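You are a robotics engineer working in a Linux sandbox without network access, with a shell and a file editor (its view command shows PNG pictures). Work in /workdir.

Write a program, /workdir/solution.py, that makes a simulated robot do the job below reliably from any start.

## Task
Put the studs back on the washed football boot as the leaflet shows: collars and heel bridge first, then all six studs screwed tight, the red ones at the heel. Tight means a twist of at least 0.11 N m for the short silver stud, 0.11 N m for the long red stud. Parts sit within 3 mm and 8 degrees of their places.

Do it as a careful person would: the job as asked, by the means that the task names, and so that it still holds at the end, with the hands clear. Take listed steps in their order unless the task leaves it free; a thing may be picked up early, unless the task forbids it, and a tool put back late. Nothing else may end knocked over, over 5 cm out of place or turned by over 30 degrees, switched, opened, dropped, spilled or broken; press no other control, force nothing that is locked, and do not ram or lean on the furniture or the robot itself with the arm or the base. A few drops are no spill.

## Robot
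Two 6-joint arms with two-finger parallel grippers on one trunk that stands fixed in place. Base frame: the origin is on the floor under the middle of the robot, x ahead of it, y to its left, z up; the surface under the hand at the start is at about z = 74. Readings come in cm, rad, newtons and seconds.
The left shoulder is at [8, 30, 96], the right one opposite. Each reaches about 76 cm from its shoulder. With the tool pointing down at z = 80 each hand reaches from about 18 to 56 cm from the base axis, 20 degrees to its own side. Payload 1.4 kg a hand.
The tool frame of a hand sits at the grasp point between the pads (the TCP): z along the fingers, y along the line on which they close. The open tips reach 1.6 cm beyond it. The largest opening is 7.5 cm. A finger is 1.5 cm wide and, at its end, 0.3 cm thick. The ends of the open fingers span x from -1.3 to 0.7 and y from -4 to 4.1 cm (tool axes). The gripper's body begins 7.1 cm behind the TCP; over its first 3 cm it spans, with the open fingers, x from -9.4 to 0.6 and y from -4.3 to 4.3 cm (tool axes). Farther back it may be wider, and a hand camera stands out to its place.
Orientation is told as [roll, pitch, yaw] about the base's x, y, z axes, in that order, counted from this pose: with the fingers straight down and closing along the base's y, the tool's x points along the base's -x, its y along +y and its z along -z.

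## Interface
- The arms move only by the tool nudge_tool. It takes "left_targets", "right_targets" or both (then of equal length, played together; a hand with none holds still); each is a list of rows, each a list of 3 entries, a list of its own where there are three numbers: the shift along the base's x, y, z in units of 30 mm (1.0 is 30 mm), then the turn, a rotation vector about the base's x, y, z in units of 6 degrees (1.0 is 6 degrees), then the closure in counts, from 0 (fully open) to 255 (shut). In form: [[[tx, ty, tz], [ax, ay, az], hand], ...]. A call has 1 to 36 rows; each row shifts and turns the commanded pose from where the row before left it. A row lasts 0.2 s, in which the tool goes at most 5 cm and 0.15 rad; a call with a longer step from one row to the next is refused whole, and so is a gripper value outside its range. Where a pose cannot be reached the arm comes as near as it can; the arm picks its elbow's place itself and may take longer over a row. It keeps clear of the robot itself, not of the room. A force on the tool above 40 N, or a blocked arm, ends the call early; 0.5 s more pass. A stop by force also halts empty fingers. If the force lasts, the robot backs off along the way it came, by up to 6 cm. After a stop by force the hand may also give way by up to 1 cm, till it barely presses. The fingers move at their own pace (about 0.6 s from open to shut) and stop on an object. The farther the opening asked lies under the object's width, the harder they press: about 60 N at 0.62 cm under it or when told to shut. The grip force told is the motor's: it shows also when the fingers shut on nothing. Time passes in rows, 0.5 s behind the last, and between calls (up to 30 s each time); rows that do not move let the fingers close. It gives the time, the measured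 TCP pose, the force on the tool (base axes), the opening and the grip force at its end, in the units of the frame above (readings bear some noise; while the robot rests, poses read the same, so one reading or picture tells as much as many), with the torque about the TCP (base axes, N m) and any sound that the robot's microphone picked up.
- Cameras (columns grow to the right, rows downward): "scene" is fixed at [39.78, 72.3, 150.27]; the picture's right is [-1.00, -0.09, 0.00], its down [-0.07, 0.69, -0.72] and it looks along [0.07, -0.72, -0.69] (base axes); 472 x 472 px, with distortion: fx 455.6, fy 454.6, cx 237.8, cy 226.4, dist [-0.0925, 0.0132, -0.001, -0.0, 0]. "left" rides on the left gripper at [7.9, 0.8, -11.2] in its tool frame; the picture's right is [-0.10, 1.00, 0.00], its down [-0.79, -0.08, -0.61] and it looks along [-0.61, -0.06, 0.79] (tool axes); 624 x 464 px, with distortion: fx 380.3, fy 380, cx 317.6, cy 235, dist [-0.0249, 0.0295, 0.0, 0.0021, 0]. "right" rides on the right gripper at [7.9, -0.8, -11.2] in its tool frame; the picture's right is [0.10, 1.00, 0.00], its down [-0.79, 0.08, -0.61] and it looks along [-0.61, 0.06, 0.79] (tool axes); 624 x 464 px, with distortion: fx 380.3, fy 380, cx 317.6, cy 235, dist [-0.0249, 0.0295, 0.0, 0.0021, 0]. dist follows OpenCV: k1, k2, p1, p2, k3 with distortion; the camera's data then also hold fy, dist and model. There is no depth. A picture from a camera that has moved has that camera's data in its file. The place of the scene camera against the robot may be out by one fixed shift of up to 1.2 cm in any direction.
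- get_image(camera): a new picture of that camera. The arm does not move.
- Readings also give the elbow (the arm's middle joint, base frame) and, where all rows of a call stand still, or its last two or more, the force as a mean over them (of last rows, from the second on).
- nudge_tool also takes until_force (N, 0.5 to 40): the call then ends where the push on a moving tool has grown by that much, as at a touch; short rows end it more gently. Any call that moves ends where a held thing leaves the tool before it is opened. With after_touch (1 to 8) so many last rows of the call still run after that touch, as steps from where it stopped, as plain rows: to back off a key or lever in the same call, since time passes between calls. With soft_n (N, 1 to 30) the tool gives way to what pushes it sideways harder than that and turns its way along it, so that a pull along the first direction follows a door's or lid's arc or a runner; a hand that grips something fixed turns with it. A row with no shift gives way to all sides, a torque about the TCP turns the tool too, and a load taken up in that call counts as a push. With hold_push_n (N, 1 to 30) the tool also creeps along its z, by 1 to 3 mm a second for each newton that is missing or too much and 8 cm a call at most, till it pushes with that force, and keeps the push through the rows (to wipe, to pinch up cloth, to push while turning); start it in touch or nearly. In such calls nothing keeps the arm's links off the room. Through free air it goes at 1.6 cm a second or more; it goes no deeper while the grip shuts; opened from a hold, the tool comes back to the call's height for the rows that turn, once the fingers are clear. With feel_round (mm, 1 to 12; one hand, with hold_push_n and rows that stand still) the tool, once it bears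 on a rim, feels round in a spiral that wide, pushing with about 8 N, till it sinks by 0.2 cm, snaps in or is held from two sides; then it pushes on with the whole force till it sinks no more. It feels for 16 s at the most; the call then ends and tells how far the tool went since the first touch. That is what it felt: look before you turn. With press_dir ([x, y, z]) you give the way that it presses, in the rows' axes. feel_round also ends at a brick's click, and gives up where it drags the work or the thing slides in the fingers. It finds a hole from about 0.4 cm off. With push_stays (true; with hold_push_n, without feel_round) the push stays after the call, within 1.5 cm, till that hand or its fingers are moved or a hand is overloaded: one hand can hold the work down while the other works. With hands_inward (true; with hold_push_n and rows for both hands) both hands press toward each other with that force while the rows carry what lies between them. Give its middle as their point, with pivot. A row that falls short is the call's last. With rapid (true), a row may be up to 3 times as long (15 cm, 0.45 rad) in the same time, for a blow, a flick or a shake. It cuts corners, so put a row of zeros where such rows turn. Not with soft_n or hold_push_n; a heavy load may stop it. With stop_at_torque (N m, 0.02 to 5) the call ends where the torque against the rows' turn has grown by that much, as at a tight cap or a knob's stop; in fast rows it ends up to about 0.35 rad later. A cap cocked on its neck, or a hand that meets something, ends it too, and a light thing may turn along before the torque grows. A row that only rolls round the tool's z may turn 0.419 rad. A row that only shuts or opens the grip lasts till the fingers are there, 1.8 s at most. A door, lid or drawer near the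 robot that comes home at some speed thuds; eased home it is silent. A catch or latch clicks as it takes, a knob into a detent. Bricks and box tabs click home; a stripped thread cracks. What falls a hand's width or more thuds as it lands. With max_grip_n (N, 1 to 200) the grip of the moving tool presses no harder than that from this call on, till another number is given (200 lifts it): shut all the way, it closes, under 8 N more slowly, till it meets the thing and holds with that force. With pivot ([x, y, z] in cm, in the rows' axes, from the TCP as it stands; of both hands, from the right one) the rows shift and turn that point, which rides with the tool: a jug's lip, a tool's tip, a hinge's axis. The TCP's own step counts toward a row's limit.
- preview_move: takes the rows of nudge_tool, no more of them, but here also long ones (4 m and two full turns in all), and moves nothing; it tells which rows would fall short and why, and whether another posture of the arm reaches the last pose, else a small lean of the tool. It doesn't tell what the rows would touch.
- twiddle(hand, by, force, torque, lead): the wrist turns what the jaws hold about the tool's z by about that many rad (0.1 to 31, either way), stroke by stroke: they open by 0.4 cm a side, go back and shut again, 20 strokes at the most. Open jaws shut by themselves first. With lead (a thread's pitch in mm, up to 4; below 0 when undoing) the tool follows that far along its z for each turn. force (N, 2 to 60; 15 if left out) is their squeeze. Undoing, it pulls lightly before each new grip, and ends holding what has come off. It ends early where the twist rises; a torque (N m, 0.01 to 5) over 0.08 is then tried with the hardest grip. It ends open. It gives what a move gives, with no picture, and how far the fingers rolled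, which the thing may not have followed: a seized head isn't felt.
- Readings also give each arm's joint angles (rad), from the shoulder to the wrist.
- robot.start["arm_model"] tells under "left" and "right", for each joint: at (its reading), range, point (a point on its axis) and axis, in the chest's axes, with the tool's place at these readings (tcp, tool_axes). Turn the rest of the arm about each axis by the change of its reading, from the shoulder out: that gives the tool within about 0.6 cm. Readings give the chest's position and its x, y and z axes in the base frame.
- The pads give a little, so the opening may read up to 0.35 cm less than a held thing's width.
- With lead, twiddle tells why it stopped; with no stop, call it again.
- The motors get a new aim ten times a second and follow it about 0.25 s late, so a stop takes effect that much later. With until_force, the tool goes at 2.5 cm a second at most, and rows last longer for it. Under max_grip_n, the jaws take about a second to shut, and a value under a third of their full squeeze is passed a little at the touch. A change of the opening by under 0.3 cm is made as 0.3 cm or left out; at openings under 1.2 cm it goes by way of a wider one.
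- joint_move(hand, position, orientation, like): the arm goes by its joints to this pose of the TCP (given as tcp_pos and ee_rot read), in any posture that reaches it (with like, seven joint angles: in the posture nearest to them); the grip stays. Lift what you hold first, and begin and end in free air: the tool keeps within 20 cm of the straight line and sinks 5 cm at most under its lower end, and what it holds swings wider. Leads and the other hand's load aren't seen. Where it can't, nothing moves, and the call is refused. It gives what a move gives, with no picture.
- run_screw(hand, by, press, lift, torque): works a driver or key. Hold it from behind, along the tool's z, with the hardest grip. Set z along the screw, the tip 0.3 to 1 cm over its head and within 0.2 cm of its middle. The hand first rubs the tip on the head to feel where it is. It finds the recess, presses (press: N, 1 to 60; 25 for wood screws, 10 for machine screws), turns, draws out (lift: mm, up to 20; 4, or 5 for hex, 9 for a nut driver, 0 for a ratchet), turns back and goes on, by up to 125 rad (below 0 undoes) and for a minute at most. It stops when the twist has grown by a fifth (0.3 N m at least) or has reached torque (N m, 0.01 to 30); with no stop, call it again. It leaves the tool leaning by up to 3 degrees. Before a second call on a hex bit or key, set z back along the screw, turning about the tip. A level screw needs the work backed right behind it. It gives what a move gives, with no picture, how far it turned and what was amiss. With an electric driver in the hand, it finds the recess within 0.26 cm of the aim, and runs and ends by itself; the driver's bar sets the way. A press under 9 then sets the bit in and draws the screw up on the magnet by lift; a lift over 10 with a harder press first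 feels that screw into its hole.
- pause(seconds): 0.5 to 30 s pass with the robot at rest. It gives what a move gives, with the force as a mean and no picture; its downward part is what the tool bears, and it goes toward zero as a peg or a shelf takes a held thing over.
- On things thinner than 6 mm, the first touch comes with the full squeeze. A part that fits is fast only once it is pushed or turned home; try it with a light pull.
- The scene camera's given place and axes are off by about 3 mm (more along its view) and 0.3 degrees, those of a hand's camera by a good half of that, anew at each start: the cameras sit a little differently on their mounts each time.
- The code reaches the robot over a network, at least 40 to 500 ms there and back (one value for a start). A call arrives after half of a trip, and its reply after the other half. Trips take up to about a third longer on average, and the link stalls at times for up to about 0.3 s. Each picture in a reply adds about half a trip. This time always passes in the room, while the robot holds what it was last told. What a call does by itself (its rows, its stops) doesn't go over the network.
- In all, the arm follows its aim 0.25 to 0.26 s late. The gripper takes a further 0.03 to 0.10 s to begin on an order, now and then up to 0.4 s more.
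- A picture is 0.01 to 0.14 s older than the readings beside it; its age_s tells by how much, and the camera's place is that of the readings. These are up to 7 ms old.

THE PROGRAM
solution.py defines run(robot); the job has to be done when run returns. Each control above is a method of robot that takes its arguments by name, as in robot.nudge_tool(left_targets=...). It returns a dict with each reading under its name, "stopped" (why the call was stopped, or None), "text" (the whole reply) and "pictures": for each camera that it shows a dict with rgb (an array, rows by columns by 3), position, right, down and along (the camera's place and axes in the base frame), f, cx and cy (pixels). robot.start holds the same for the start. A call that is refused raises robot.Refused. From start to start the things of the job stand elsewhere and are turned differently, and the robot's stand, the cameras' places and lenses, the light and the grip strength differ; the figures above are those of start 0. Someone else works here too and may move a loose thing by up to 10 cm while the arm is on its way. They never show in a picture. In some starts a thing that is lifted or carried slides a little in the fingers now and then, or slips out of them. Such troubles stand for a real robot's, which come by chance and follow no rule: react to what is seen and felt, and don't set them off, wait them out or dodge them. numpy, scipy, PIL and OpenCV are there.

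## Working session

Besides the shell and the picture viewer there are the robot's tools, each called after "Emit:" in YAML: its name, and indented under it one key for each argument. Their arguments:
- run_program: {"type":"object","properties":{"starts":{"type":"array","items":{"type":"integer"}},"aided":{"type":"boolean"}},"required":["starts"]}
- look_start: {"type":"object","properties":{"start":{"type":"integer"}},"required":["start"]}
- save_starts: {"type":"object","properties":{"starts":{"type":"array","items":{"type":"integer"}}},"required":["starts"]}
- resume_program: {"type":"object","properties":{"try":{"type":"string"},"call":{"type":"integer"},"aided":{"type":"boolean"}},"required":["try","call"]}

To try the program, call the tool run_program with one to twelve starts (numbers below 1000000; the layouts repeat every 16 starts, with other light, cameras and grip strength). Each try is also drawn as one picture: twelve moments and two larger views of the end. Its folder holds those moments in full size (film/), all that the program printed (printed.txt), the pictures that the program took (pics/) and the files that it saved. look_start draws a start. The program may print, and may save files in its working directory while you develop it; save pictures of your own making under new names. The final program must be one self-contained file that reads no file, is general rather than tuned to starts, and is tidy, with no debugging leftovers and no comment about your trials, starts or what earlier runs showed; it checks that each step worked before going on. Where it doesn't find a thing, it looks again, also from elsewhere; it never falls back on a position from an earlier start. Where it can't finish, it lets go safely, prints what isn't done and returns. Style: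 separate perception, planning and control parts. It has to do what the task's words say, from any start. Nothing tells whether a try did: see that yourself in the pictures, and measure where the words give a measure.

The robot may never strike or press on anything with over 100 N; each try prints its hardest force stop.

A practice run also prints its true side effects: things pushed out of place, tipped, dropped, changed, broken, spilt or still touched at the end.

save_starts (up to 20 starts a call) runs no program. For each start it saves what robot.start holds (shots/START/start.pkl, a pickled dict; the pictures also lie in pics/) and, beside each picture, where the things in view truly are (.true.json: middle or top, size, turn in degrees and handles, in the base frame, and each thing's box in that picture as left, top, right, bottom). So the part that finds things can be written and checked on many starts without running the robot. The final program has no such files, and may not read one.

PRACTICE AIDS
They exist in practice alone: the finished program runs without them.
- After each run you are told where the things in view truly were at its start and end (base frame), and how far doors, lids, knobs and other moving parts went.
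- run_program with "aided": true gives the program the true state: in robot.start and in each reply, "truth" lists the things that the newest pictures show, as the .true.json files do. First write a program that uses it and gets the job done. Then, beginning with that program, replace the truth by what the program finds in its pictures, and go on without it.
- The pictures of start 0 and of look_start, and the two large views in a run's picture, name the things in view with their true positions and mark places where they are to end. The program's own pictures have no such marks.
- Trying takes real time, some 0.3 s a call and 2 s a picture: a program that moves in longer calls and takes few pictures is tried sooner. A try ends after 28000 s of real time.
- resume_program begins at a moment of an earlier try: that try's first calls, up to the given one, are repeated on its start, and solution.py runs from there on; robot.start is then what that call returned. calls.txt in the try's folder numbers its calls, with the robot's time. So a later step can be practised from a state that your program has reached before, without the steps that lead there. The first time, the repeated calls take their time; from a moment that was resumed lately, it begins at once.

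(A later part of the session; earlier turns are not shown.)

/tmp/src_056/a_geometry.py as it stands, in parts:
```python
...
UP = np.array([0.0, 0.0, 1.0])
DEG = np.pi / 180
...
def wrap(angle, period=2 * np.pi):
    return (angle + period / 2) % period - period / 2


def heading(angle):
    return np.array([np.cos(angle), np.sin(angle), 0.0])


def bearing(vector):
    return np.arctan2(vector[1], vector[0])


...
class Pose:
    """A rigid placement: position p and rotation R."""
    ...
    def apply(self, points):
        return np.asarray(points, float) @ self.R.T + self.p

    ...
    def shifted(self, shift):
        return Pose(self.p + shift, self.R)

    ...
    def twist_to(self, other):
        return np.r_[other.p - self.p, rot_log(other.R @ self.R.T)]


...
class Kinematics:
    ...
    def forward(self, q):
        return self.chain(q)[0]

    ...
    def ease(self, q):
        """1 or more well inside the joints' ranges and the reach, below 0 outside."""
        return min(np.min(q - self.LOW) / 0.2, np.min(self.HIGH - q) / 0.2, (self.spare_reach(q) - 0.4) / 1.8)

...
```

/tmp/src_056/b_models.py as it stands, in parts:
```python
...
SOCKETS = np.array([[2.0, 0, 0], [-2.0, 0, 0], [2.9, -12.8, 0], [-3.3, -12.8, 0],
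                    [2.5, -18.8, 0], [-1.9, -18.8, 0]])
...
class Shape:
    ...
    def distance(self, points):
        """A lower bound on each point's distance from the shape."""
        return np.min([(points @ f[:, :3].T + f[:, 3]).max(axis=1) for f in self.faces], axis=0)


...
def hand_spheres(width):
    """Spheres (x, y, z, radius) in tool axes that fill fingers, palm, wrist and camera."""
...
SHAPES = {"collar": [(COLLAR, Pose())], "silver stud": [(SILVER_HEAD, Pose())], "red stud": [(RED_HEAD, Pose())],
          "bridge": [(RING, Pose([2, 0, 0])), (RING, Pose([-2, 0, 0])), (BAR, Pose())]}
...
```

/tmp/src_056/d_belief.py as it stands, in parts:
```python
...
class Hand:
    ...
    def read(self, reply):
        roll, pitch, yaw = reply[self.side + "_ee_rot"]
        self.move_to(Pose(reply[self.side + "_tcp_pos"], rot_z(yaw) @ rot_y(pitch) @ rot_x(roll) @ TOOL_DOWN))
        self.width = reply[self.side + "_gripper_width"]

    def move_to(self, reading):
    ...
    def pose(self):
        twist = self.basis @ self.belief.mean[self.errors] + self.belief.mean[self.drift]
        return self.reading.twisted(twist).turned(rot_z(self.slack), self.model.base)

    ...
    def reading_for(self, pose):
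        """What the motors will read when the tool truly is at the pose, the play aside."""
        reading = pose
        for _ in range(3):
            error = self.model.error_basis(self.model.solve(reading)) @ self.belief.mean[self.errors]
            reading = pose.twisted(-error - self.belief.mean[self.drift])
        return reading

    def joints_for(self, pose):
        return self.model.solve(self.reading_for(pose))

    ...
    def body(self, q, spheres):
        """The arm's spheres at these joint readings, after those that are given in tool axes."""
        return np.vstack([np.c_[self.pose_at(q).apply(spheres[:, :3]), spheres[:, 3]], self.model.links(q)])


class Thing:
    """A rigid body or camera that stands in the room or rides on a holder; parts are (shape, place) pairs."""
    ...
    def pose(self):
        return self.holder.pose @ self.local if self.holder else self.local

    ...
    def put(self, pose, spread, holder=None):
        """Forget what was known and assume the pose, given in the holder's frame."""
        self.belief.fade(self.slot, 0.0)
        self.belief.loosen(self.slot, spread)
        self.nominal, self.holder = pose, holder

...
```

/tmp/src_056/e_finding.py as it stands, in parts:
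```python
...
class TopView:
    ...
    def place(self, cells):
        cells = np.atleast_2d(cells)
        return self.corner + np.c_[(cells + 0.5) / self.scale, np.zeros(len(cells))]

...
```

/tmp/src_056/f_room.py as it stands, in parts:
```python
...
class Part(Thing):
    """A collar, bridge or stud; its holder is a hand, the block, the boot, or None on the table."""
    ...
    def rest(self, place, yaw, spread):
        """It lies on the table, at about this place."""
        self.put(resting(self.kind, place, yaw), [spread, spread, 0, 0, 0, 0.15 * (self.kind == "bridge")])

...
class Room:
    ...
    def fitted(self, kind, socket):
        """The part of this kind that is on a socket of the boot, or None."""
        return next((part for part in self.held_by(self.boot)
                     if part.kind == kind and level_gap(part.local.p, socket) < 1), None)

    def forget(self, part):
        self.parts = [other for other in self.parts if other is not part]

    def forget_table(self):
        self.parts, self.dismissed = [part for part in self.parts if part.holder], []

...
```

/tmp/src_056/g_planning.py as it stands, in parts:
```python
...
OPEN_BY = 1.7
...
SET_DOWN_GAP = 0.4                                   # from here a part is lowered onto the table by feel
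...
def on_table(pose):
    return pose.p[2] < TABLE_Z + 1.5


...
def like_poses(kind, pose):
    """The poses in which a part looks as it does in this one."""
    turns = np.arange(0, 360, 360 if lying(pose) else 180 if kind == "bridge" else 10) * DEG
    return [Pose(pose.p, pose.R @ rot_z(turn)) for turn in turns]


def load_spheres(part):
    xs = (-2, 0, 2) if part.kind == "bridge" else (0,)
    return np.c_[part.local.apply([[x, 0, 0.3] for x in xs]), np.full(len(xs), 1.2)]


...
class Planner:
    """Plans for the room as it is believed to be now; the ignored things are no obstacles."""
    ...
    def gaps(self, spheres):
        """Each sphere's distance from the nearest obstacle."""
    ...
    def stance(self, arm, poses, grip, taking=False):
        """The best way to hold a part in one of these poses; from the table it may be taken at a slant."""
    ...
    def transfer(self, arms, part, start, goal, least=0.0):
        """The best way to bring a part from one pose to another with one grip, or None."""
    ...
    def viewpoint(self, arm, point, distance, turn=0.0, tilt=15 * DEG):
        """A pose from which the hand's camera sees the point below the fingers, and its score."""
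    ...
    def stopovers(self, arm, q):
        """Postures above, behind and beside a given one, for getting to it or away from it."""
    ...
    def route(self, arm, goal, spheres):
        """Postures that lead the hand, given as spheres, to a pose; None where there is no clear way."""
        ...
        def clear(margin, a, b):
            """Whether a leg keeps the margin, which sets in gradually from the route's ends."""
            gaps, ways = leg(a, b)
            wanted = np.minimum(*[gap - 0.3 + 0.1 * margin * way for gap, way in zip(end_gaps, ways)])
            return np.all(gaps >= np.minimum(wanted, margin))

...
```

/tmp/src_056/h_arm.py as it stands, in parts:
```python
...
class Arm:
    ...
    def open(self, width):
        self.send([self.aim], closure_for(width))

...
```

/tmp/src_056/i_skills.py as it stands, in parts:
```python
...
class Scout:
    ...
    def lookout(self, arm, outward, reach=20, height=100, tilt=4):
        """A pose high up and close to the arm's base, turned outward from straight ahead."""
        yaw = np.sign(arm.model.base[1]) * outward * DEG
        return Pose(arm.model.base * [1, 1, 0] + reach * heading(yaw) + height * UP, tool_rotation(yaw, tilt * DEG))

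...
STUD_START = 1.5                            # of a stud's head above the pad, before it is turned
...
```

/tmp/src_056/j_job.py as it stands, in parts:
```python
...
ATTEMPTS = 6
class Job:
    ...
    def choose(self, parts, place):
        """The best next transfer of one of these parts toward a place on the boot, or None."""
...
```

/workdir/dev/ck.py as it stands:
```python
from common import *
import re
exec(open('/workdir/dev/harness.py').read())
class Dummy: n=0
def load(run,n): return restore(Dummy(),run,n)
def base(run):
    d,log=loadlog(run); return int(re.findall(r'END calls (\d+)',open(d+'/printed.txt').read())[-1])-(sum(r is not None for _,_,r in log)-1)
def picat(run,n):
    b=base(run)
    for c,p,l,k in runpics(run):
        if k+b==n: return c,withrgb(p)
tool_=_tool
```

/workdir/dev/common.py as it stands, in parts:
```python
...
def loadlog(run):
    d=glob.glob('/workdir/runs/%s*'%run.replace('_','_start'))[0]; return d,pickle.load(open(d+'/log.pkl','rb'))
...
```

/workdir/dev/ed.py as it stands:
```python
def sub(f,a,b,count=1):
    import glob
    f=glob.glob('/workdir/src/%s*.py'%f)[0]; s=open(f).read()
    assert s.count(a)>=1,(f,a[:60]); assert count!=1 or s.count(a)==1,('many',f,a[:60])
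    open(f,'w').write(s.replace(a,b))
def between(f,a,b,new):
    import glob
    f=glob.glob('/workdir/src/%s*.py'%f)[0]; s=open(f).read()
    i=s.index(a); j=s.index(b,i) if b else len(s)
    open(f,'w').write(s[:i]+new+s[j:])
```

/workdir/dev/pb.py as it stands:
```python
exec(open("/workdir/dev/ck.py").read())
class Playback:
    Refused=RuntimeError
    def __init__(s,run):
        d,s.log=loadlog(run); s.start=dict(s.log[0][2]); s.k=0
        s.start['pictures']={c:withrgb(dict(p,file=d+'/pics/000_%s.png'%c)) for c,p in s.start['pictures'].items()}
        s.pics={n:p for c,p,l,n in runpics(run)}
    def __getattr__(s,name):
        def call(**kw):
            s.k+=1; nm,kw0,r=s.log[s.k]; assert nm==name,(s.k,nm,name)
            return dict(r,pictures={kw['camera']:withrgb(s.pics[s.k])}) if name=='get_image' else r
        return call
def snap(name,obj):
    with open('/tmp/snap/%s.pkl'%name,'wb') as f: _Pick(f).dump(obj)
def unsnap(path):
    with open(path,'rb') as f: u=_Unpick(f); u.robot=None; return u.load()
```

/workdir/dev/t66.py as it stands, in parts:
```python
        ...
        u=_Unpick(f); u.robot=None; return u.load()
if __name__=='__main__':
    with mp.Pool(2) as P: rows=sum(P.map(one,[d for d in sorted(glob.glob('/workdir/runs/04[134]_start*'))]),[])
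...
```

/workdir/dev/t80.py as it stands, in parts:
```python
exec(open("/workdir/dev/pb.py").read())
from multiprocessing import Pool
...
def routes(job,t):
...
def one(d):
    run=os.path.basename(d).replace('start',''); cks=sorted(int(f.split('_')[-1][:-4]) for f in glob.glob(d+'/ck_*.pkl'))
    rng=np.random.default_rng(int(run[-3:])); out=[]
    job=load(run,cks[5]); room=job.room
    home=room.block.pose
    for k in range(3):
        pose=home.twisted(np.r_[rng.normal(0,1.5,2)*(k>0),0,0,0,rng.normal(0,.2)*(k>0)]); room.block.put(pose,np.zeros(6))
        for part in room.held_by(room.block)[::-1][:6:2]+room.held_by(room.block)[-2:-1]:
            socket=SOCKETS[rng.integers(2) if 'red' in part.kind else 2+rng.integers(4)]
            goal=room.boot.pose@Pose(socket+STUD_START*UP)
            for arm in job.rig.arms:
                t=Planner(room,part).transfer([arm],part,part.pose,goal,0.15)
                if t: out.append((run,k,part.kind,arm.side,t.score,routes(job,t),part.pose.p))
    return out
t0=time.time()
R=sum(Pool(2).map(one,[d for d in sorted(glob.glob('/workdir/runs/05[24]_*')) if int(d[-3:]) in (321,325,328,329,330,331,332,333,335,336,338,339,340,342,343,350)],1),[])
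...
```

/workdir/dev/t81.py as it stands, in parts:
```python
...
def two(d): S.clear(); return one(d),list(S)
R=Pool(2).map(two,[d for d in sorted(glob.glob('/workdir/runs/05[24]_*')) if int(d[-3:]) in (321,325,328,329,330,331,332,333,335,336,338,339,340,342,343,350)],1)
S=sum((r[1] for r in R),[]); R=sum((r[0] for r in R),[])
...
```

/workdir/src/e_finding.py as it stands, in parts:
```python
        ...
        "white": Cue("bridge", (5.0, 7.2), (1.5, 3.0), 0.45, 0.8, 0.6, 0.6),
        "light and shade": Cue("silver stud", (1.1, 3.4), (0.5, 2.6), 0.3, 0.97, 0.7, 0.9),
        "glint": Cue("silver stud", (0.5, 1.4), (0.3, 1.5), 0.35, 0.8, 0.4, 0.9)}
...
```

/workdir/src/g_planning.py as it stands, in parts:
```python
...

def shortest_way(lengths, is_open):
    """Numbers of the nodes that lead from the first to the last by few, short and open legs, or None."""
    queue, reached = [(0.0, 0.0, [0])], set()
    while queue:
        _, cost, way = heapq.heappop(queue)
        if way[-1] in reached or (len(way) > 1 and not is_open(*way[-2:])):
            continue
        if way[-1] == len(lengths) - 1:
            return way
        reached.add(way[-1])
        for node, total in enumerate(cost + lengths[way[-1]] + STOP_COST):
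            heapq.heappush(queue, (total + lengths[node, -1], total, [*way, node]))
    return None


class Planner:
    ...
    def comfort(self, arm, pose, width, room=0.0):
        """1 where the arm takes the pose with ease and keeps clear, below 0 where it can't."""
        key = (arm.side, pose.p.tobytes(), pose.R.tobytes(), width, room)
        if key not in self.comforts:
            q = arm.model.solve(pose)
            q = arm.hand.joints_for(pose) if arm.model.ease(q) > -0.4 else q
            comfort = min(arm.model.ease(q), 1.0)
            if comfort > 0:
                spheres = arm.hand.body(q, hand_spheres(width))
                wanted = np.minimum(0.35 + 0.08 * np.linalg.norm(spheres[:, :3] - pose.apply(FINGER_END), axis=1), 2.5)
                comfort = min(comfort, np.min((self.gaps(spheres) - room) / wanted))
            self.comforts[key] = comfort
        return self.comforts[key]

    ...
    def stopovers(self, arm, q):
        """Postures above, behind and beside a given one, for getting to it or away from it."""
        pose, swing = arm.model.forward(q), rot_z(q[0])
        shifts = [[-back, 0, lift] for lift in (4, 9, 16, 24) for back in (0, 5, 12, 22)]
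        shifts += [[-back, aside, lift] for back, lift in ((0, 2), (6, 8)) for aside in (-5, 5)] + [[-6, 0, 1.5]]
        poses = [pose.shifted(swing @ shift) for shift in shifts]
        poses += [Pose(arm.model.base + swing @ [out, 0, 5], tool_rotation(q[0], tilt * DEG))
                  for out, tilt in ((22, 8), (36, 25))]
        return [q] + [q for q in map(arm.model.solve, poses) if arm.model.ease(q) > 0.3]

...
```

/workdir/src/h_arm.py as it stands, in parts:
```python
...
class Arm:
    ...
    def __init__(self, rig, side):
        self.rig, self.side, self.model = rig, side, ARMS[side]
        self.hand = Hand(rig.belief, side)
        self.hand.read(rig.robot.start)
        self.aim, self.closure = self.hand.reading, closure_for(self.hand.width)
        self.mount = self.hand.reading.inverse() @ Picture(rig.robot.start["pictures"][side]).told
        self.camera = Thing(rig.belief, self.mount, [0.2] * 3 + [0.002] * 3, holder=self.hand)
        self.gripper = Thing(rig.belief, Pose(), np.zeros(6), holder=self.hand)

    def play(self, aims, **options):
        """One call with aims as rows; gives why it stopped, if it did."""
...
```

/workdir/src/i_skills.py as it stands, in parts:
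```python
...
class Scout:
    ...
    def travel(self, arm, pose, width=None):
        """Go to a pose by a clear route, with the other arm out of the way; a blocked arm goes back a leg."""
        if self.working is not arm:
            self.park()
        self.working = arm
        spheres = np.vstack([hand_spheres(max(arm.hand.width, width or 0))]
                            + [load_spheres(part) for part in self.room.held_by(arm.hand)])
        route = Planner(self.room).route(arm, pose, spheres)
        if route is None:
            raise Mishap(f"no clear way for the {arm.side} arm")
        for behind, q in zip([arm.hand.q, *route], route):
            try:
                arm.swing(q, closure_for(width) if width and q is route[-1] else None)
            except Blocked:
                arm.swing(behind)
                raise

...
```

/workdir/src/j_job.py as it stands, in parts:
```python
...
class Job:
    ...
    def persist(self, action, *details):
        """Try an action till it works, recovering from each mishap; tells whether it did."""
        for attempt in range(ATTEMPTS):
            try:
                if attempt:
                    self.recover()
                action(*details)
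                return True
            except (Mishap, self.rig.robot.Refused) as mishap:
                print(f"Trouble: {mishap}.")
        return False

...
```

```bash
cd /workdir/dev; ls ../runs/056_start423/pics | grep png | sed 's/.png//' | sort -n | tail -50 | tr '\n' ' '; echo; tail -125 ../runs/056_start423/calls.txt | awk '{printf "%s:%s%s ", $1,$2,substr($4,1,1)}'
```

```text
070_right 074_right 077_right 086_right 088_right 101_right 105_right 109_right 112_right 116_right 124_right 127_right 135_right 139_right 143_right 148_left 151_left 155_left 163_left 166_left 176_left 179_left 193_left 197_left 204_left 207_left 217_left 220_left 229_left 232_left 243_left 247_left 251_left 253_left 256_left 267_left 270_left 283_left 288_right 291_scene 293_left 296_scene 298_left 301_scene 303_left 306_scene 308_left 311_scene 313_left 316_scene 
156:226.1n 157:227.0n 158:228.0n 159:228.9n 160:229.8n 161:230.7n 162:231.6n 163:232.6n 164:233.5n 165:233.7g 166:237.6n 167:238.6n 168:238.8g 169:239.8n 170:240.8n 171:242.1n 172:243.2n 173:244.2n 174:245.1n 175:245.3g 176:249.0n 177:249.9n 178:250.1g 179:251.3n 180:252.2n 181:253.5n 182:254.5n 183:255.4n 184:256.3n 185:257.3n 186:258.2n 187:258.5g 188:262.3n 189:263.2n 190:263.5g 191:264.6n 192:265.5n 193:266.8n 194:267.8n 195:268.8n 196:269.7n 197:270.7n 198:271.0g 199:274.7n 200:275.6n 201:275.9g 202:277.1n 203:278.0n 204:279.5n 205:280.5n 206:281.4n 207:282.3n 208:283.2n 209:284.2n 210:285.1n 211:285.4g 212:286.6n 213:287.6n 214:289.1n 215:289.4g 216:292.9n 217:294.2n 218:294.5g 219:298.0n 220:298.2g 221:300.0n 222:301.5n 223:301.7g 224:303.0n 225:304.1n 226:305.0n 227:306.0n 228:307.7n 229:309.5n 230:317.6n 231:320.9n 232:322.4n 233:322.6g 234:324.4n 235:325.5n 236:325.7g 237:326.9n 238:327.8n 239:328.8n 240:329.8n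 241:330.7n 242:331.6n 243:332.6n 244:333.7n 245:335.2n 246:336.8n 247:339.7n 248:339.9g 249:345.4n 250:350.1n 251:351.5n 252:351.7g 253:352.9n 254:357.5n 255:357.7g 256:364.5n 257:364.7g 258:368.9n 259:374.7n 260:374.9g 261:381.7n 262:381.9g 263:386.0n 264:391.7n 265:391.9g 266:398.8n 267:399.0g 268:402.7n 269:408.4n 270:408.6g 271:415.3n 272:415.5g 273:419.6n 274:425.3n 275:425.6g 276:432.3n 277:432.5g 278:436.5n 279:442.3n 280:442.5g 
```

View /workdir/runs/056_start423/film.png

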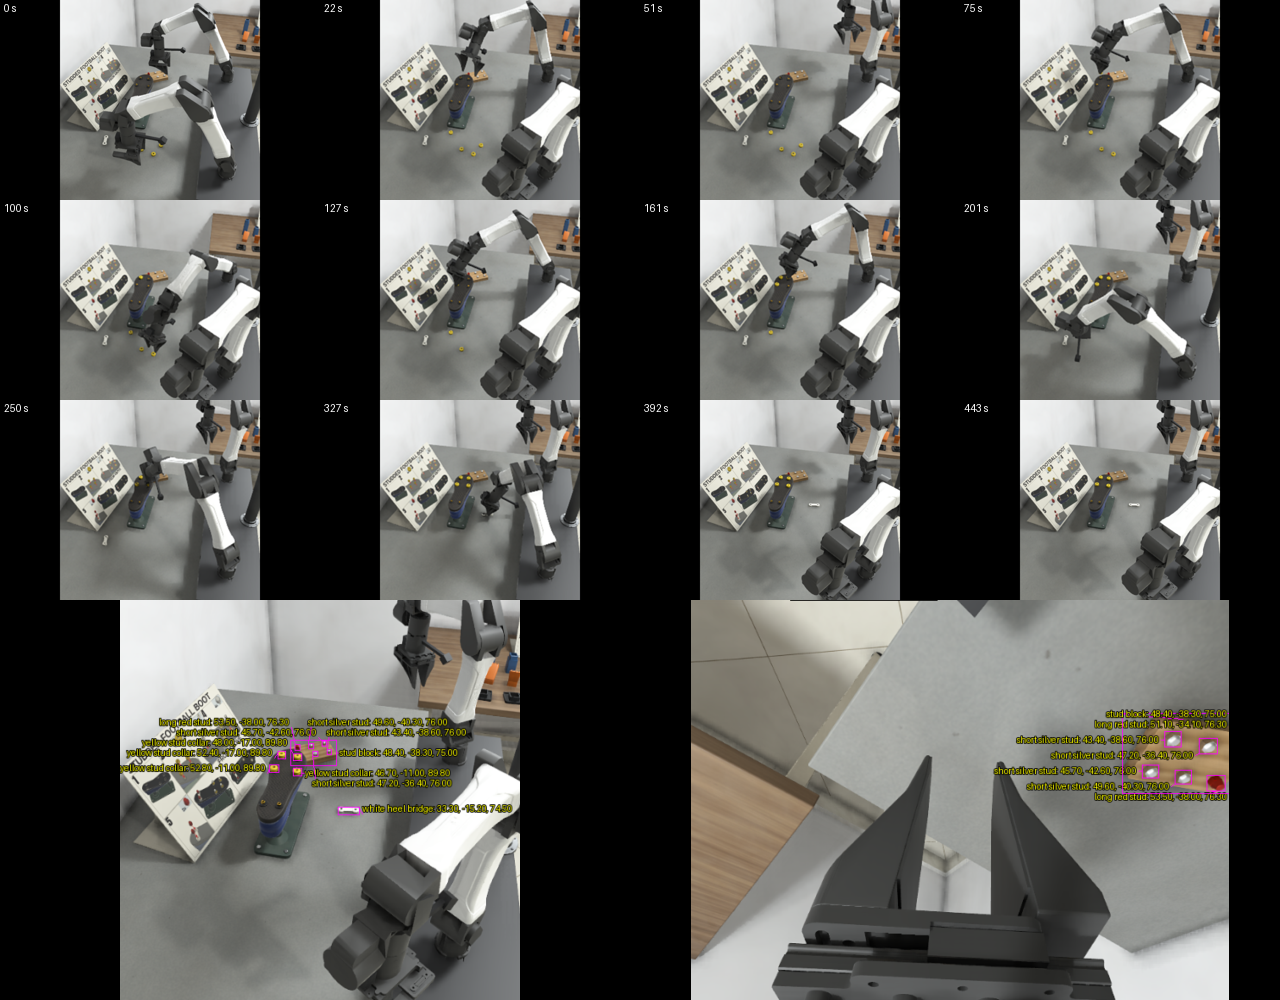

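```bash
cd /workdir/dev; python um.py 4 0.5 056_423:256-298 ; ls -d ../runs/05[24]_* | tr '\n' ' '; cat > t82.py <<'E'
src=open('t80.py').read()
exec(src[:src.index('t0=time.time()')])
d=glob.glob('/workdir/runs/05[24]_start343')[0]
run=os.path.basename(d).replace('start',''); cks=sorted(int(f.split('_')[-1][:-4]) for f in glob.glob(d+'/ck_*.pkl'))
job=load(run,cks[4]); room=job.room; room.forget_table(); print(room.boot.pose.p)
shift=(room.boot.pose.p-[50,1.8,0])*[1,1,0]
p=Part(room.belief,'bridge',Pose(),np.zeros(6)); room.parts.append(p)
for dx,dy,dyaw in [(0,0,0),(.5,0,0),(-.5,0,0),(0,.5,5),(0,-.5,-5)]:
    p.rest(np.array([33.3+dx,-15.2+dy,74])+shift,(-82-90+dyaw)*DEG,.3)
    for arm in job.rig.arms:
        t=Planner(room,p).transfer([arm],p,p.pose,room.boot.pose,0.15)
        if t:
            st=Planner(room,p).stance(arm,like_poses(p.kind,p.pose),t.grip,taking=True)
            print(arm.side,'%.2f'%t.score,tool_(st.tool),st.way,routes(job,t))
E
python t82.py
```

```text
../runs/052_start321 ../runs/052_start325 ../runs/052_start328 ../runs/052_start329 ../runs/052_start330 ../runs/052_start331 ../runs/052_start332 ../runs/052_start333 ../runs/052_start334 ../runs/052_start335 ../runs/052_start336 ../runs/052_start337 ../runs/054_start338 ../runs/054_start339 ../runs/054_start340 ../runs/054_start341 ../runs/054_start342 ../runs/054_start343 ../runs/054_start350 ../runs/054_start353 ../runs/054_start357 ../runs/054_start358 ../runs/054_start366 ../runs/054_start374 [49.    1.26 89.32]
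left 0.71 [ 31.22 -15.9   75.71] y8 t50 [0. 0. 1.] ['park>pre', 'view>pre']
right 0.54 [ 31.22 -15.9   75.71] y8 t50 [0. 0. 1.] ['park>pre', 'view>pre']
left 0.71 [ 31.72 -15.9   75.71] y8 t50 [0. 0. 1.] ['park>pre', 'view>pre']
right 0.62 [ 31.72 -15.9   75.71] y8 t50 [0. 0. 1.] ['park>pre', 'view>pre']
left 0.14 [ 30.72 -15.9   75.71] y8 t50 [0. 0. 1.] ['park>pre', 'view>pre', 'pre>park']
right 0.23 [ 30.72 -15.9   75.71] y8 t50 [0. 0. 1.] ['park>pre', 'view>pre', 'pre>goal']
left 0.71 [ 31.24 -15.49  75.71] y13 t50 [0. 0. 1.] ['park>pre', 'view>pre']
right 0.50 [ 31.24 -15.49  75.71] y13 t50 [0. 0. 1.] ['park>pre', 'view>pre']
left 0.65 [ 31.21 -16.3   75.71] y3 t50 [0. 0. 1.] ['park>pre', 'view>pre']
right 0.61 [ 31.21 -16.3   75.71] y3 t50 [0. 0. 1.] ['park>pre', 'view>pre']
```

View /workdir/pics/m.png

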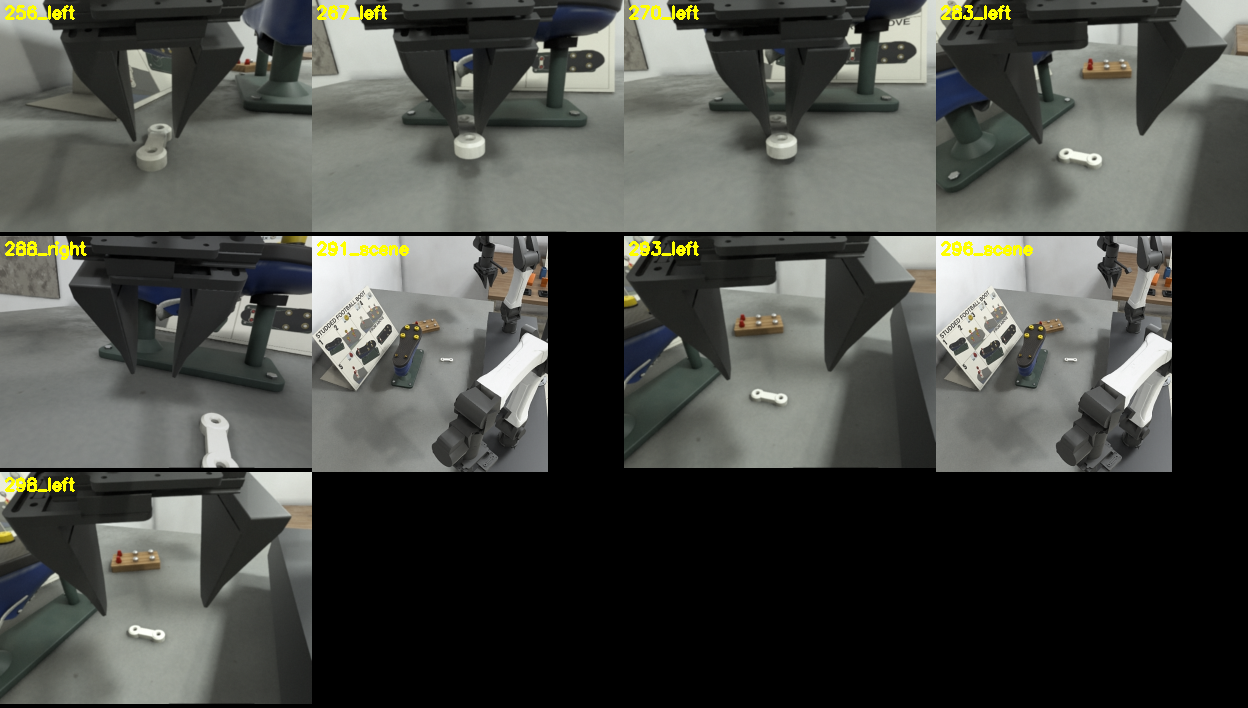

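```bash
cd /workdir/dev; cat >> t82.py <<'E'
p.rest(np.array([33.3,-15.2,74])+shift,(-82-90)*DEG,.3)
for arm in job.rig.arms:
    t=Planner(room,p).transfer([arm],p,p.pose,room.boot.pose,0.15)
    st=Planner(room,p).stance(arm,like_poses(p.kind,p.pose),t.grip,taking=True); pre=st.tool.shifted(3.5*UP)
    P=Planner(room); q=arm.hand.joints_for(pre); sp=hand_spheres(7.5); g=P.gaps(arm.hand.body(q,sp)); print(arm.side,q,'gap',g.min(),g.argmin(),len(sp))
    for s in P.stopovers(arm,q):
        path=np.array([arm.hand.body(x,sp) for x in np.linspace(q,s,12)]); G=P.gaps(path); k=np.unravel_index(G.argmin(),G.shape)
        print('  ',tool_(arm.model.forward(s)),'gap %.1f'%G.min(),int(k[1]),path[k][:3])
E
python t82.py | tail -n +12
```

```text
left [-1.24  1.04  1.14  0.75  0.87 -1.25] gap 0.7526431549500117 30 33
   [ 32.46 -15.33  79.31] y8 t51 gap 0.8 30 [ 18.55 -17.67  83.37]
   [ 32.46 -15.33  83.31] y8 t51 gap -1.8 31 [ 16.61 -17.17  84.33]
   [ 30.81 -10.61  83.31] y8 t51 gap -2.7 32 [ 15.2  -13.94  84.34]
   [28.51 -4.   83.31] y8 t51 gap -2.7 32 [12.94 -7.26 84.34]
   [25.22  5.44 83.31] y8 t51 gap -2.9 32 [11.29 -2.4  84.53]
   [ 32.46 -15.33  88.31] y8 t51 gap -1.7 31 [ 16.69 -17.38  86.84]
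   [ 30.81 -10.61  88.31] y8 t51 gap -2.6 31 [ 15.67 -14.39  86.26]
   [28.51 -4.   88.31] y8 t51 gap -3.3 31 [ 15.09 -12.68  85.25]
   [25.22  5.44 88.31] y8 t51 gap -3.2 31 [ 14.53 -11.01  85.72]
   [ 32.46 -15.33  95.31] y8 t51 gap -1.6 31 [ 16.81 -17.76  83.16]
   [ 30.81 -10.61  95.31] y8 t51 gap -2.2 31 [ 16.24 -16.08  86.35]
   [28.51 -4.   95.31] y8 t51 gap -2.6 31 [ 15.84 -14.88  85.51]
   [25.22  5.44 95.31] y8 t51 gap -2.7 31 [ 15.72 -14.52  84.92]
   [ 28.51  -4.   103.31] y8 t51 gap -2.1 31 [ 16.26 -16.13  85.24]
   [ 25.22   5.44 103.31] y8 t51 gap -2.5 31 [ 15.84 -14.89  86.39]
   [ 27.74 -16.98  81.31] y8 t51 gap -3.0 30 [ 14.27 -19.21  85.17]
   [ 37.18 -13.69  81.31] y8 t51 gap 0.4 31 [ 18.76 -16.48  81.25]
   [ 25.76 -11.31  87.31] y8 t51 gap -3.3 32 [ 13.1  -16.89  84.9 ]
   [35.21 -8.02 87.31] y8 t51 gap -0.8 31 [ 17.59 -15.43  82.76]
   [30.48 -9.67 80.81] y8 t51 gap -1.2 30 [ 16.6  -11.91  84.87]
   [ 13.24   9.23 101.  ] y-71 t8 gap -2.7 31 [ 15.2  -14.64  84.28]
   [ 17.85  -3.99 101.  ] y-71 t25 gap -2.1 31 [ 15.48 -15.44  83.67]
right [ 0.69  0.14  2.86 -0.72 -0.39  0.39] gap 0.7566849419934598 30 33
   [ 32.16 -14.58  80.23] y9 t53 gap 0.8 30 [ 18.56 -17.68  83.42]
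   [ 32.16 -14.58  84.23] y9 t53 gap -1.7 31 [ 16.71 -17.05  84.4 ]
   [ 32.16 -14.58  89.23] y9 t53 gap -1.3 31 [ 17.13 -16.71  87.64]
   [ 28.32 -17.78  89.23] y9 t53 gap -3.1 31 [ 15.33 -18.16  85.74]
   [ 22.93 -22.25  89.23] y9 t53 gap -3.5 32 [  7.76 -26.02  89.45]
   [ 32.16 -14.58  96.23] y9 t53 gap -0.8 31 [ 17.59 -16.34  82.7 ]
   [ 28.32 -17.78  96.23] y9 t53 gap -1.3 31 [ 16.98 -16.83  87.56]
   [ 22.93 -22.25  96.23] y9 t53 gap -3.5 32 [  7.76 -26.03  96.44]
   [ 32.16 -14.58 104.23] y9 t53 gap -0.2 31 [ 17.63 -16.31  81.84]
   [ 28.32 -17.78 104.23] y9 t53 gap -0.4 31 [ 17.44 -16.46  82.01]
   [ 22.93 -22.25 104.23] y9 t53 gap -0.7 31 [ 17.28 -16.59  82.3 ]
   [ 35.36 -18.43  82.23] y9 t53 gap 0.1 31 [ 18.32 -18.96  81.52]
   [ 28.97 -10.74  82.23] y9 t53 gap -2.1 30 [ 15.65 -13.95  85.4 ]
   [ 30.74 -22.26  88.23] y9 t53 gap -2.1 31 [ 16.25 -22.29  86.77]
   [ 24.35 -14.57  88.23] y9 t53 gap -3.5 32 [ 13.1  -17.6   85.15]
   [ 22.93 -15.95 101.  ] y40 t8 gap -0.7 31 [ 17.67 -16.71  83.64]
   [ 33.7  -7.  101. ] y40 t25 gap -0.1 32 [ 18.27 -17.82  81.73]
```

```bash
cd /workdir/dev; cat > /tmp/e.py <<'E'
from ed import *
sub('g_','''        """Postures above, behind and beside a given one, for getting to it or away from it."""''','''        """Postures all round and above a given one, for getting to it or away from it."""''')
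sub('g_','''        poses = [pose.shifted(swing @ shift) for shift in shifts]
''','''        poses = [pose.shifted(swing @ shift) for shift in shifts]
        poses += [pose.shifted(4 * np.cross(pose.R[:, 1], UP) + lift * UP) for lift in (0, 10)]
''')
sub('g_','''            comfort = min(arm.model.ease(q), 1.0)
''','''            comfort = -1.0 if is_dead_end(arm, pose) else min(arm.model.ease(q), 1.0)
''')
sub('g_','''def shortest_way(''','''def is_dead_end(arm, pose):
    """Whether a pose is much like one to which the arm has found no way."""
    return any(np.linalg.norm(pose.twist_to(end) * [1, 1, 1, 20, 20, 20]) < 4 for end in arm.dead_ends)


def shortest_way(''')
sub('h_','''        self.gripper = Thing(rig.belief, Pose(), np.zeros(6), holder=self.hand)
''','''        self.gripper = Thing(rig.belief, Pose(), np.zeros(6), holder=self.hand)
        self.dead_ends = []
''')
sub('i_','''        if route is None:
''','''        if route is None:
            arm.dead_ends.append(pose)
''')
sub('j_','''        for attempt in range(ATTEMPTS):
''','''        for arm in self.rig.arms:
            arm.dead_ends.clear()
        for attempt in range(ATTEMPTS):
''')
E
PYTHONPATH=.:$PYTHONPATH python /tmp/e.py
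cat > t83.py <<'E'
exec(open("/workdir/dev/pb.py").read())
from multiprocessing import Pool
import time,sys
SEED=int(sys.argv[1]); N=int(sys.argv[2])
def goto(arm,pose,width):
    arm.hand.reading=None; arm.hand.move_to(arm.hand.reading_for(pose)); arm.hand.width=width
class Fail(Exception): pass
def go(job,arm,pose,width,tag,ignore=()):
    sp=hand_spheres(max(width,arm.hand.width))
    if Planner(job.room,*ignore).route(arm,pose,sp) is None:
        arm.dead_ends.append(pose); raise Fail(tag+':'+arm.side[0])
    goto(arm,pose,width)
def sim(job,part,place):
    room=job.room; ev=[]; job.scout.working=None; fails=0
    for a in job.rig.arms: a.dead_ends=[]
    for it in range(12):
        for a in job.rig.arms: goto(a,job.scout.lookout(a,55),7.5)
        t=job.choose([part],place)
        if not t: return ev+['NONE']
        arm,grip=t.arm,t.grip
        try:
            s,vp=Planner(room).viewpoint(arm,part.middle,27)
            if vp is None: ev.append('noview')
            else: go(job,arm,vp,7.5,'view')
            st=Planner(room,part).stance(arm,like_poses(part.kind,part.pose),grip,taking=True)
            go(job,arm,st.tool.shifted(3.5*st.way),grip.width+OPEN_BY,'pre')
            goto(arm,st.tool.shifted(2.5*st.way),grip.width)
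            if Planner(room,part).route(arm,job.scout.lookout(arm,55),hand_spheres(grip.width+1.7)) is None: ev.append('TRAP')
            end=Planner(room,part).stance(arm,like_poses(part.kind,t.goal.shifted(SET_DOWN_GAP*UP*on_table(t.goal))),grip).tool
            if end is None: return ev+['NOSTANCE']
            go(job,arm,end.shifted(3.3*UP),grip.width,'goal',[part])
            if not on_table(t.goal): return ev+['ok']
            goto(arm,end.shifted(2.6*UP),grip.width+OPEN_BY); part.put(t.goal,np.zeros(6)); ev.append('detour')
            go(job,arm,job.scout.lookout(arm,55),arm.hand.width,'TRAP2')
        except Fail as f:
            ev.append(str(f)); fails+=1
            if fails>4: break
    return ev+['GAVEUP']
def one(d):
    run=os.path.basename(d).replace('start',''); cks=sorted(int(f.split('_')[-1][:-4]) for f in glob.glob(d+'/ck_*.pkl'))
    job=load(run,cks[4]); room=job.room; rng=np.random.default_rng(int(run[-3:])+1000*SEED); out=[]
    for a in job.rig.arms: a.dead_ends=[]
    room.forget_table(); boot=room.boot.pose
    for k in range(N):
        kind=['bridge','collar','silver stud','bridge'][k%4]
        part=Part(room.belief,kind,Pose(),np.zeros(6)); room.parts.append(part)
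        for _ in range(200):
            local=np.array([rng.uniform(-32,-5),rng.uniform(-32,25),0]); place=boot.apply(local); part.rest(place,rng.uniform(0,7),.3)
            sp=load_spheres(part); sp[:,2]=74.6; pl=Planner(room,part)
            if min(s.distance(q.local(sp[:,:3])).min() for s,q in pl.solids)>2 and place[0]>22: break
        goal=Pose([0,0,0]) if kind=='bridge' else Pose(SOCKETS[3]+(STUD_START*UP if 'stud' in kind else 0))
        hidden=[room.fitted('collar',SOCKETS[3])] if kind=='collar' else []
        keep=room.parts; room.parts=[p for p in keep if p not in hidden]
        start=part.pose; out.append((run,kind,start.p[:2],local[:2],bearing(start.R[:,1])/DEG-90,sim(job,part,goal))); room.parts=keep; room.forget(part)
    return out
if __name__=='__main__':
  t0=time.time()
  R=sum(Pool(2).map(one,[d for d in sorted(glob.glob('/workdir/runs/05[24]_*')) if int(d[-3:]) in (321,325,328,329,330,331,332,333,335,336,338,339,340,342,343,350)],1),[])
  _pickle.dump(R,open('/tmp/t83_%d.pkl'%SEED,'wb'))
  print(len(R),time.time()-t0); print(Counter((r[1],*r[5]) for r in R if r[5] in (['ok'],['detour','ok'])))
  for r in R:
    if r[5] not in (['ok'],['detour','ok']): print(*r[:4],'%.0f'%r[4],r[5])
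E
timeout 570 python t83.py 0 12 | tail -60
```

```text
192 114.30923914909363
Counter({('bridge', 'ok'): 68, ('collar', 'ok'): 48, ('silver stud', 'ok'): 29, ('bridge', 'detour', 'ok'): 28, ('silver stud', 'detour', 'ok'): 19})
```

```bash
cd /workdir/dev; sed -i 's/^job=load(run,cks\[4\]); room=job.room;/job=load(run,cks[4]); room=job.room; Arm.dead_ends=[];/' t82.py; python t82.py | head -11; timeout 540 python t83.py 1 48 | tail -40
```

```text
[49.    1.26 89.32]
left 0.71 [ 31.22 -15.9   75.71] y8 t50 [0. 0. 1.] []
right 0.54 [ 31.22 -15.9   75.71] y8 t50 [0. 0. 1.] []
left 0.71 [ 31.72 -15.9   75.71] y8 t50 [0. 0. 1.] []
right 0.62 [ 31.72 -15.9   75.71] y8 t50 [0. 0. 1.] []
left 0.14 [ 30.72 -15.9   75.71] y8 t50 [0. 0. 1.] []
right 0.23 [ 30.72 -15.9   75.71] y8 t50 [0. 0. 1.] []
left 0.71 [ 31.24 -15.49  75.71] y13 t50 [0. 0. 1.] []
right 0.50 [ 31.24 -15.49  75.71] y13 t50 [0. 0. 1.] []
left 0.65 [ 31.21 -16.3   75.71] y3 t50 [0. 0. 1.] []
right 0.61 [ 31.21 -16.3   75.71] y3 t50 [0. 0. 1.] []
768 500.1124007701874
Counter({('bridge', 'ok'): 285, ('collar', 'ok'): 191, ('silver stud', 'ok'): 106, ('bridge', 'detour', 'ok'): 99, ('silver stud', 'detour', 'ok'): 84, ('collar', 'detour', 'ok'): 1})
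052_325 silver stud [40.98  4.18] [-7.85 -3.25] -75 ['detour', 'detour', 'ok']
054_340 silver stud [22.2   1.71] [-27.12  -9.64] 87 ['pre:r', 'ok']
```

```bash
cd /workdir/dev; cat > t84.py <<'E'
src=open('t83.py').read(); exec(src[:src.index('def one(d)')])
def one(d):
    run=os.path.basename(d).replace('start',''); cks=sorted(int(f.split('_')[-1][:-4]) for f in glob.glob(d+'/ck_*.pkl'))
    job=load(run,cks[0]); room=job.room; rng=np.random.default_rng(int(run[-3:])+1000*SEED); out=[]
    for a in job.rig.arms: a.dead_ends=[]
    _,log=loadlog(run); T={}
    for n,kw,r in log[:cks[0]+1][::-1]:
        for t in (r or {}).get('truth') or []:
            if t['centre'][2]<75 and any(k in t['name'] for k in SHAPES): T.setdefault((t['name'],round(t['centre'][0]),round(t['centre'][1])),t)
    room.forget_table(); parts=[]
    heel=[t for n,kw,r in log[::-1] for t in (r or {}).get('truth') or [] if 'bridge' in t['name'] and t['centre'][2]>85][0]
    shift=(room.boot.pose.p-heel['centre'])*[1,1,0]
    for t in T.values():
        kind=[k for k in ('collar','bridge','silver stud') if k in t['name']][0]
        p=Part(room.belief,kind,Pose(),np.zeros(6)); p.rest(np.array(t['centre'])+shift,(t['yaw']-90)*DEG,.3); room.parts.append(p); parts.append(p)
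    for part in parts:
        home=part.pose; yaw0=bearing(home.R[:,1])-np.pi/2
        for k in range({'collar':N//4}.get(part.kind,N)):
            for _ in range(50):
                place=home.p+rng.uniform(4,10)*heading(rng.uniform(0,7)); part.rest(place,yaw0+rng.uniform(-.6,.6),.3)
                sp=load_spheres(part); sp[:,2]=74.6; pl=Planner(room,part)
                g=min(s.distance(q.local(sp[:,:3])).min() for s,q in pl.solids)-1.1
                if g>0.7: break
            goal=Pose([0,0,0]) if part.kind=='bridge' else Pose(SOCKETS[3]+(STUD_START*UP if 'stud' in part.kind else 0))
            keep=room.parts
            if part.kind!='collar': room.parts=[p for p in keep if p.holder or p is part or (part.kind=='bridge' and p.kind!='collar')]
            start=part.pose; ev=sim(job,part,goal); room.parts=keep
            out.append((run,part.kind,start.p[:2]-shift[:2],room.boot.pose.local(start.p)[:2],wrap(bearing(start.R[:,1])-np.pi/2,np.pi)/DEG,ev,g))
        part.put(home,np.zeros(6))
    return out
t0=time.time()
R=sum(Pool(2).map(one,[d for d in sorted(glob.glob('/workdir/runs/05[24]_*')) if int(d[-3:]) in (321,325,328,329,330,331,332,333,335,336,338,339,340,342,343,350)],1),[])
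_pickle.dump(R,open('/tmp/t84_%d.pkl'%SEED,'wb'))
print(len(R),time.time()-t0); print(Counter((r[1],*r[5]) for r in R if r[5] in (['ok'],['detour','ok'])))
for r in R:
    if r[5] not in (['ok'],['detour','ok']): print(r[0][-3:],*r[1:4],'%.0f'%r[4],r[5],'gap %.1f'%r[6],'r %.0f'%min(np.hypot(r[2][0]-6,r[2][1]-s) for s in (30,-30)))
E
timeout 570 python t84.py 0 16 | tail -60
```

```text
(no output)
```

```bash
cd /workdir/dev; pkill -f t84.py; (python t84.py 0 16 > /tmp/t84.out 2>&1; echo done >> /tmp/t84.out) ; tail -70 /tmp/t84.out
```

```text
Still running in the background as job /tmp/bash_jobs.1000/19dee1012384 (pid 19833).
```

```bash
tail -75 /tmp/t84.out | cut -c1-130
```

```text
560 588.0943191051483
Counter({('collar', 'ok'): 246, ('bridge', 'detour', 'ok'): 117, ('bridge', 'ok'): 109, ('silver stud', 'detour', 'ok'): 41, ('sil
321 bridge [83.4  39.02] [33.45 17.13] 50 ['NONE'] gap 12.7 r 78
321 bridge [81.92 43.26] [31.98 21.38] 43 ['NONE'] gap 14.0 r 77
321 bridge [80.37 46.03] [30.43 24.16] -3 ['NONE'] gap 14.0 r 76
321 bridge [80.96 34.97] [30.99 13.09] 2 ['NONE'] gap 10.1 r 75
321 bridge [85.37 38.15] [35.41 16.26] 0 ['NONE'] gap 12.2 r 80
321 bridge [83.54 41.47] [33.59 19.59] -8 ['NONE'] gap 14.0 r 78
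321 bridge [83.53 30.46] [33.55  8.57] 9 ['NONE'] gap 6.0 r 78
321 bridge [82.97 42.81] [33.02 20.93] 4 ['NONE'] gap 14.0 r 78
321 silver stud [56.01 -3.98] [  5.95 -25.79] 57 ['detour', 'detour', 'ok'] gap 3.0 r 56
325 collar [58.16  3.63] [ 8.17 -3.06] -20 ['NONE'] gap 1.6 r 58
328 bridge [79.96 26.16] [29.89 14.5 ] -76 ['NONE'] gap 12.2 r 74
328 bridge [75.11 25.3 ] [25.05 13.62] -59 ['NONE'] gap 11.2 r 69
328 bridge [79.99 25.29] [29.92 13.63] -25 ['NONE'] gap 12.6 r 74
328 bridge [81.59 23.76] [31.54 12.11] -37 ['NONE'] gap 10.9 r 76
328 bridge [79.29 21.73] [29.24 10.07] -86 ['NONE'] gap 7.7 r 74
328 bridge [74.59 16.  ] [24.57  4.31] -76 ['NONE'] gap 1.6 r 70
335 collar [58.34 18.19] [8.34 1.47] -32 ['NONE'] gap 1.7 r 54
336 bridge [77.7  23.21] [22.64 16.59] 17 ['NONE'] gap 7.1 r 72
336 bridge [76.59 22.62] [21.53 15.99] 44 ['NONE'] gap 5.6 r 71
336 bridge [81.25 21.51] [26.19 14.9 ] 45 ['NONE'] gap 5.8 r 76
336 bridge [82.18 22.78] [27.12 16.18] 7 ['NONE'] gap 8.2 r 77
336 bridge [81.68 20.17] [26.63 13.57] 12 ['NONE'] gap 5.4 r 76
336 bridge [81.5  18.64] [26.46 12.03] 22 ['NONE'] gap 3.6 r 76
336 bridge [73.94 12.77] [18.92  6.13] 46 ['NONE'] gap 1.4 r 70
336 bridge [78.13 25.04] [23.07 18.42] 11 ['NONE'] gap 9.2 r 72
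338 bridge [80.53 26.82] [30.61 14.97] 7 ['NONE'] gap 6.9 r 75
338 bridge [73.81 22.54] [23.86 10.72] 35 ['NONE'] gap 2.2 r 68
338 bridge [80.76 26.25] [30.83 14.39] 62 ['NONE'] gap 4.7 r 75
338 bridge [74.93 21.21] [24.98  9.39] 37 ['NONE'] gap 0.7 r 69
338 bridge [80.18 29.27] [30.27 17.42] 32 ['NONE'] gap 8.5 r 74
338 bridge [79.59 22.16] [29.64 10.31] 43 ['NONE'] gap 1.2 r 74
338 bridge [80.07 32.26] [30.17 20.41] 65 ['NONE'] gap 10.7 r 74
339 collar [ 59.45 -21.55] [ 9.46 -3.44] -25 ['NONE'] gap 2.9 r 54
340 collar [59.35 11.86] [9.44 0.13] -61 ['pre:l', 'ok'] gap 2.8 r 56
342 collar [12.11 39.77] [-18.32  17.73] -46 ['noview', 'detour', 'ok'] gap 7.3 r 12
342 collar [15.04 39.85] [-16.18  15.72] 2 ['noview', 'detour', 'ok'] gap 7.3 r 13
342 collar [14.46 33.84] [-20.83  11.88] 6 ['NONE'] gap 7.3 r 9
350 collar [57.56 24.26] [7.56 2.48] 15 ['NONE'] gap 1.0 r 52
350 collar [58.54 20.28] [ 8.54 -1.5 ] 12 ['pre:l', 'NONE'] gap 1.9 r 53
350 bridge [76.68 39.21] [26.63 17.48] -46 ['NONE'] gap 5.5 r 71
done
```

```bash
cd /workdir/dev; cat > t85.py <<'E'
import glob,pickle,numpy as np,os
out=[]
for f in sorted(glob.glob('/workdir/runs/0[2-5]*/log.pkl')):
    try: log=pickle.load(open(f,'rb'))
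    except Exception as e: continue
    if len(log)<200: continue
    last=None; run=f.split('/')[-2]
    for k,(n,kw,r) in enumerate(log):
        if not r or 'left_tcp_pos' not in r and not r.get('truth'): continue
        if 'left_tcp_pos' in r and last is not None:
            for s in ('left','right'):
                if np.linalg.norm(np.array(r[s+'_tcp_pos'])-last)<4 and r[s+'_gripper_width']<6.5 and r[s+'_grip_force']>5: last=None; break
        for t in r.get('truth') or []:
            if 'bridge' in t['name'] and t['centre'][2]<74.7:
                c=np.array(t['centre'])
                if last is not None and np.linalg.norm(c-last)>2: out.append((int(run.split('start')[1])%16,last[:2].round(0).tolist(),c[:2].round(0).tolist(),round(float(np.linalg.norm(c-last)),1),round(t['yaw']-yaw),round(min(np.hypot(c[0]-6,c[1]-s) for s in (30,-30)))))
                last=c; yaw=t['yaw']
for o in sorted(out): print(o)
E
python t85.py
```

```text
(1, [77.0, 38.0], [35.0, 1.0], 55.6, -81, 41)
(1, [77.0, 38.0], [35.0, 1.0], 55.6, -51, 41)
(1, [77.0, 38.0], [35.0, 1.0], 55.6, -51, 42)
(1, [77.0, 38.0], [35.0, 1.0], 55.6, -50, 41)
(1, [77.0, 38.0], [35.0, 1.0], 55.7, -51, 41)
(1, [77.0, 38.0], [36.0, 0.0], 55.5, -50, 42)
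(1, [77.0, 38.0], [36.0, 0.0], 55.6, -50, 42)
(1, [77.0, 38.0], [36.0, 0.0], 55.8, -50, 42)
(1, [77.0, 38.0], [36.0, 1.0], 55.5, -51, 41)
(1, [77.0, 38.0], [71.0, 35.0], 6.2, 0, 65)
(2, [36.0, 2.0], [30.0, -10.0], 13.5, -61, 31)
(2, [76.0, 28.0], [35.0, -10.0], 54.9, -68, 36)
(2, [76.0, 28.0], [35.0, -10.0], 55.0, -67, 36)
(2, [76.0, 28.0], [35.0, -10.0], 55.1, -68, 36)
(2, [76.0, 28.0], [35.0, -9.0], 54.6, -68, 36)
(2, [76.0, 28.0], [36.0, 2.0], 47.2, -68, 41)
(2, [76.0, 28.0], [36.0, 2.0], 47.3, -37, 40)
(2, [76.0, 28.0], [36.0, 2.0], 47.4, -68, 40)
(2, [76.0, 28.0], [36.0, 3.0], 47.3, -38, 40)
(8, [36.0, 3.0], [38.0, -3.0], 6.8, 4, 42)
(8, [38.0, -3.0], [29.0, -9.0], 10.9, -65, 31)
(11, [68.0, 28.0], [63.0, 35.0], 9.0, -6, 57)
(14, [31.0, 14.0], [27.0, 15.0], 4.6, 1, 26)
(14, [36.0, 12.0], [31.0, 14.0], 5.2, 0, 30)
(14, [68.0, 37.0], [36.0, 12.0], 40.5, -38, 35)
(14, [68.0, 37.0], [36.0, 12.0], 40.5, 51, 34)
(14, [68.0, 37.0], [36.0, 12.0], 40.5, 51, 34)
(14, [68.0, 37.0], [36.0, 12.0], 40.6, 50, 35)
(14, [68.0, 37.0], [36.0, 12.0], 40.6, 51, 34)
(14, [68.0, 37.0], [36.0, 12.0], 40.8, 51, 34)
(14, [68.0, 37.0], [36.0, 13.0], 40.3, 51, 35)
```

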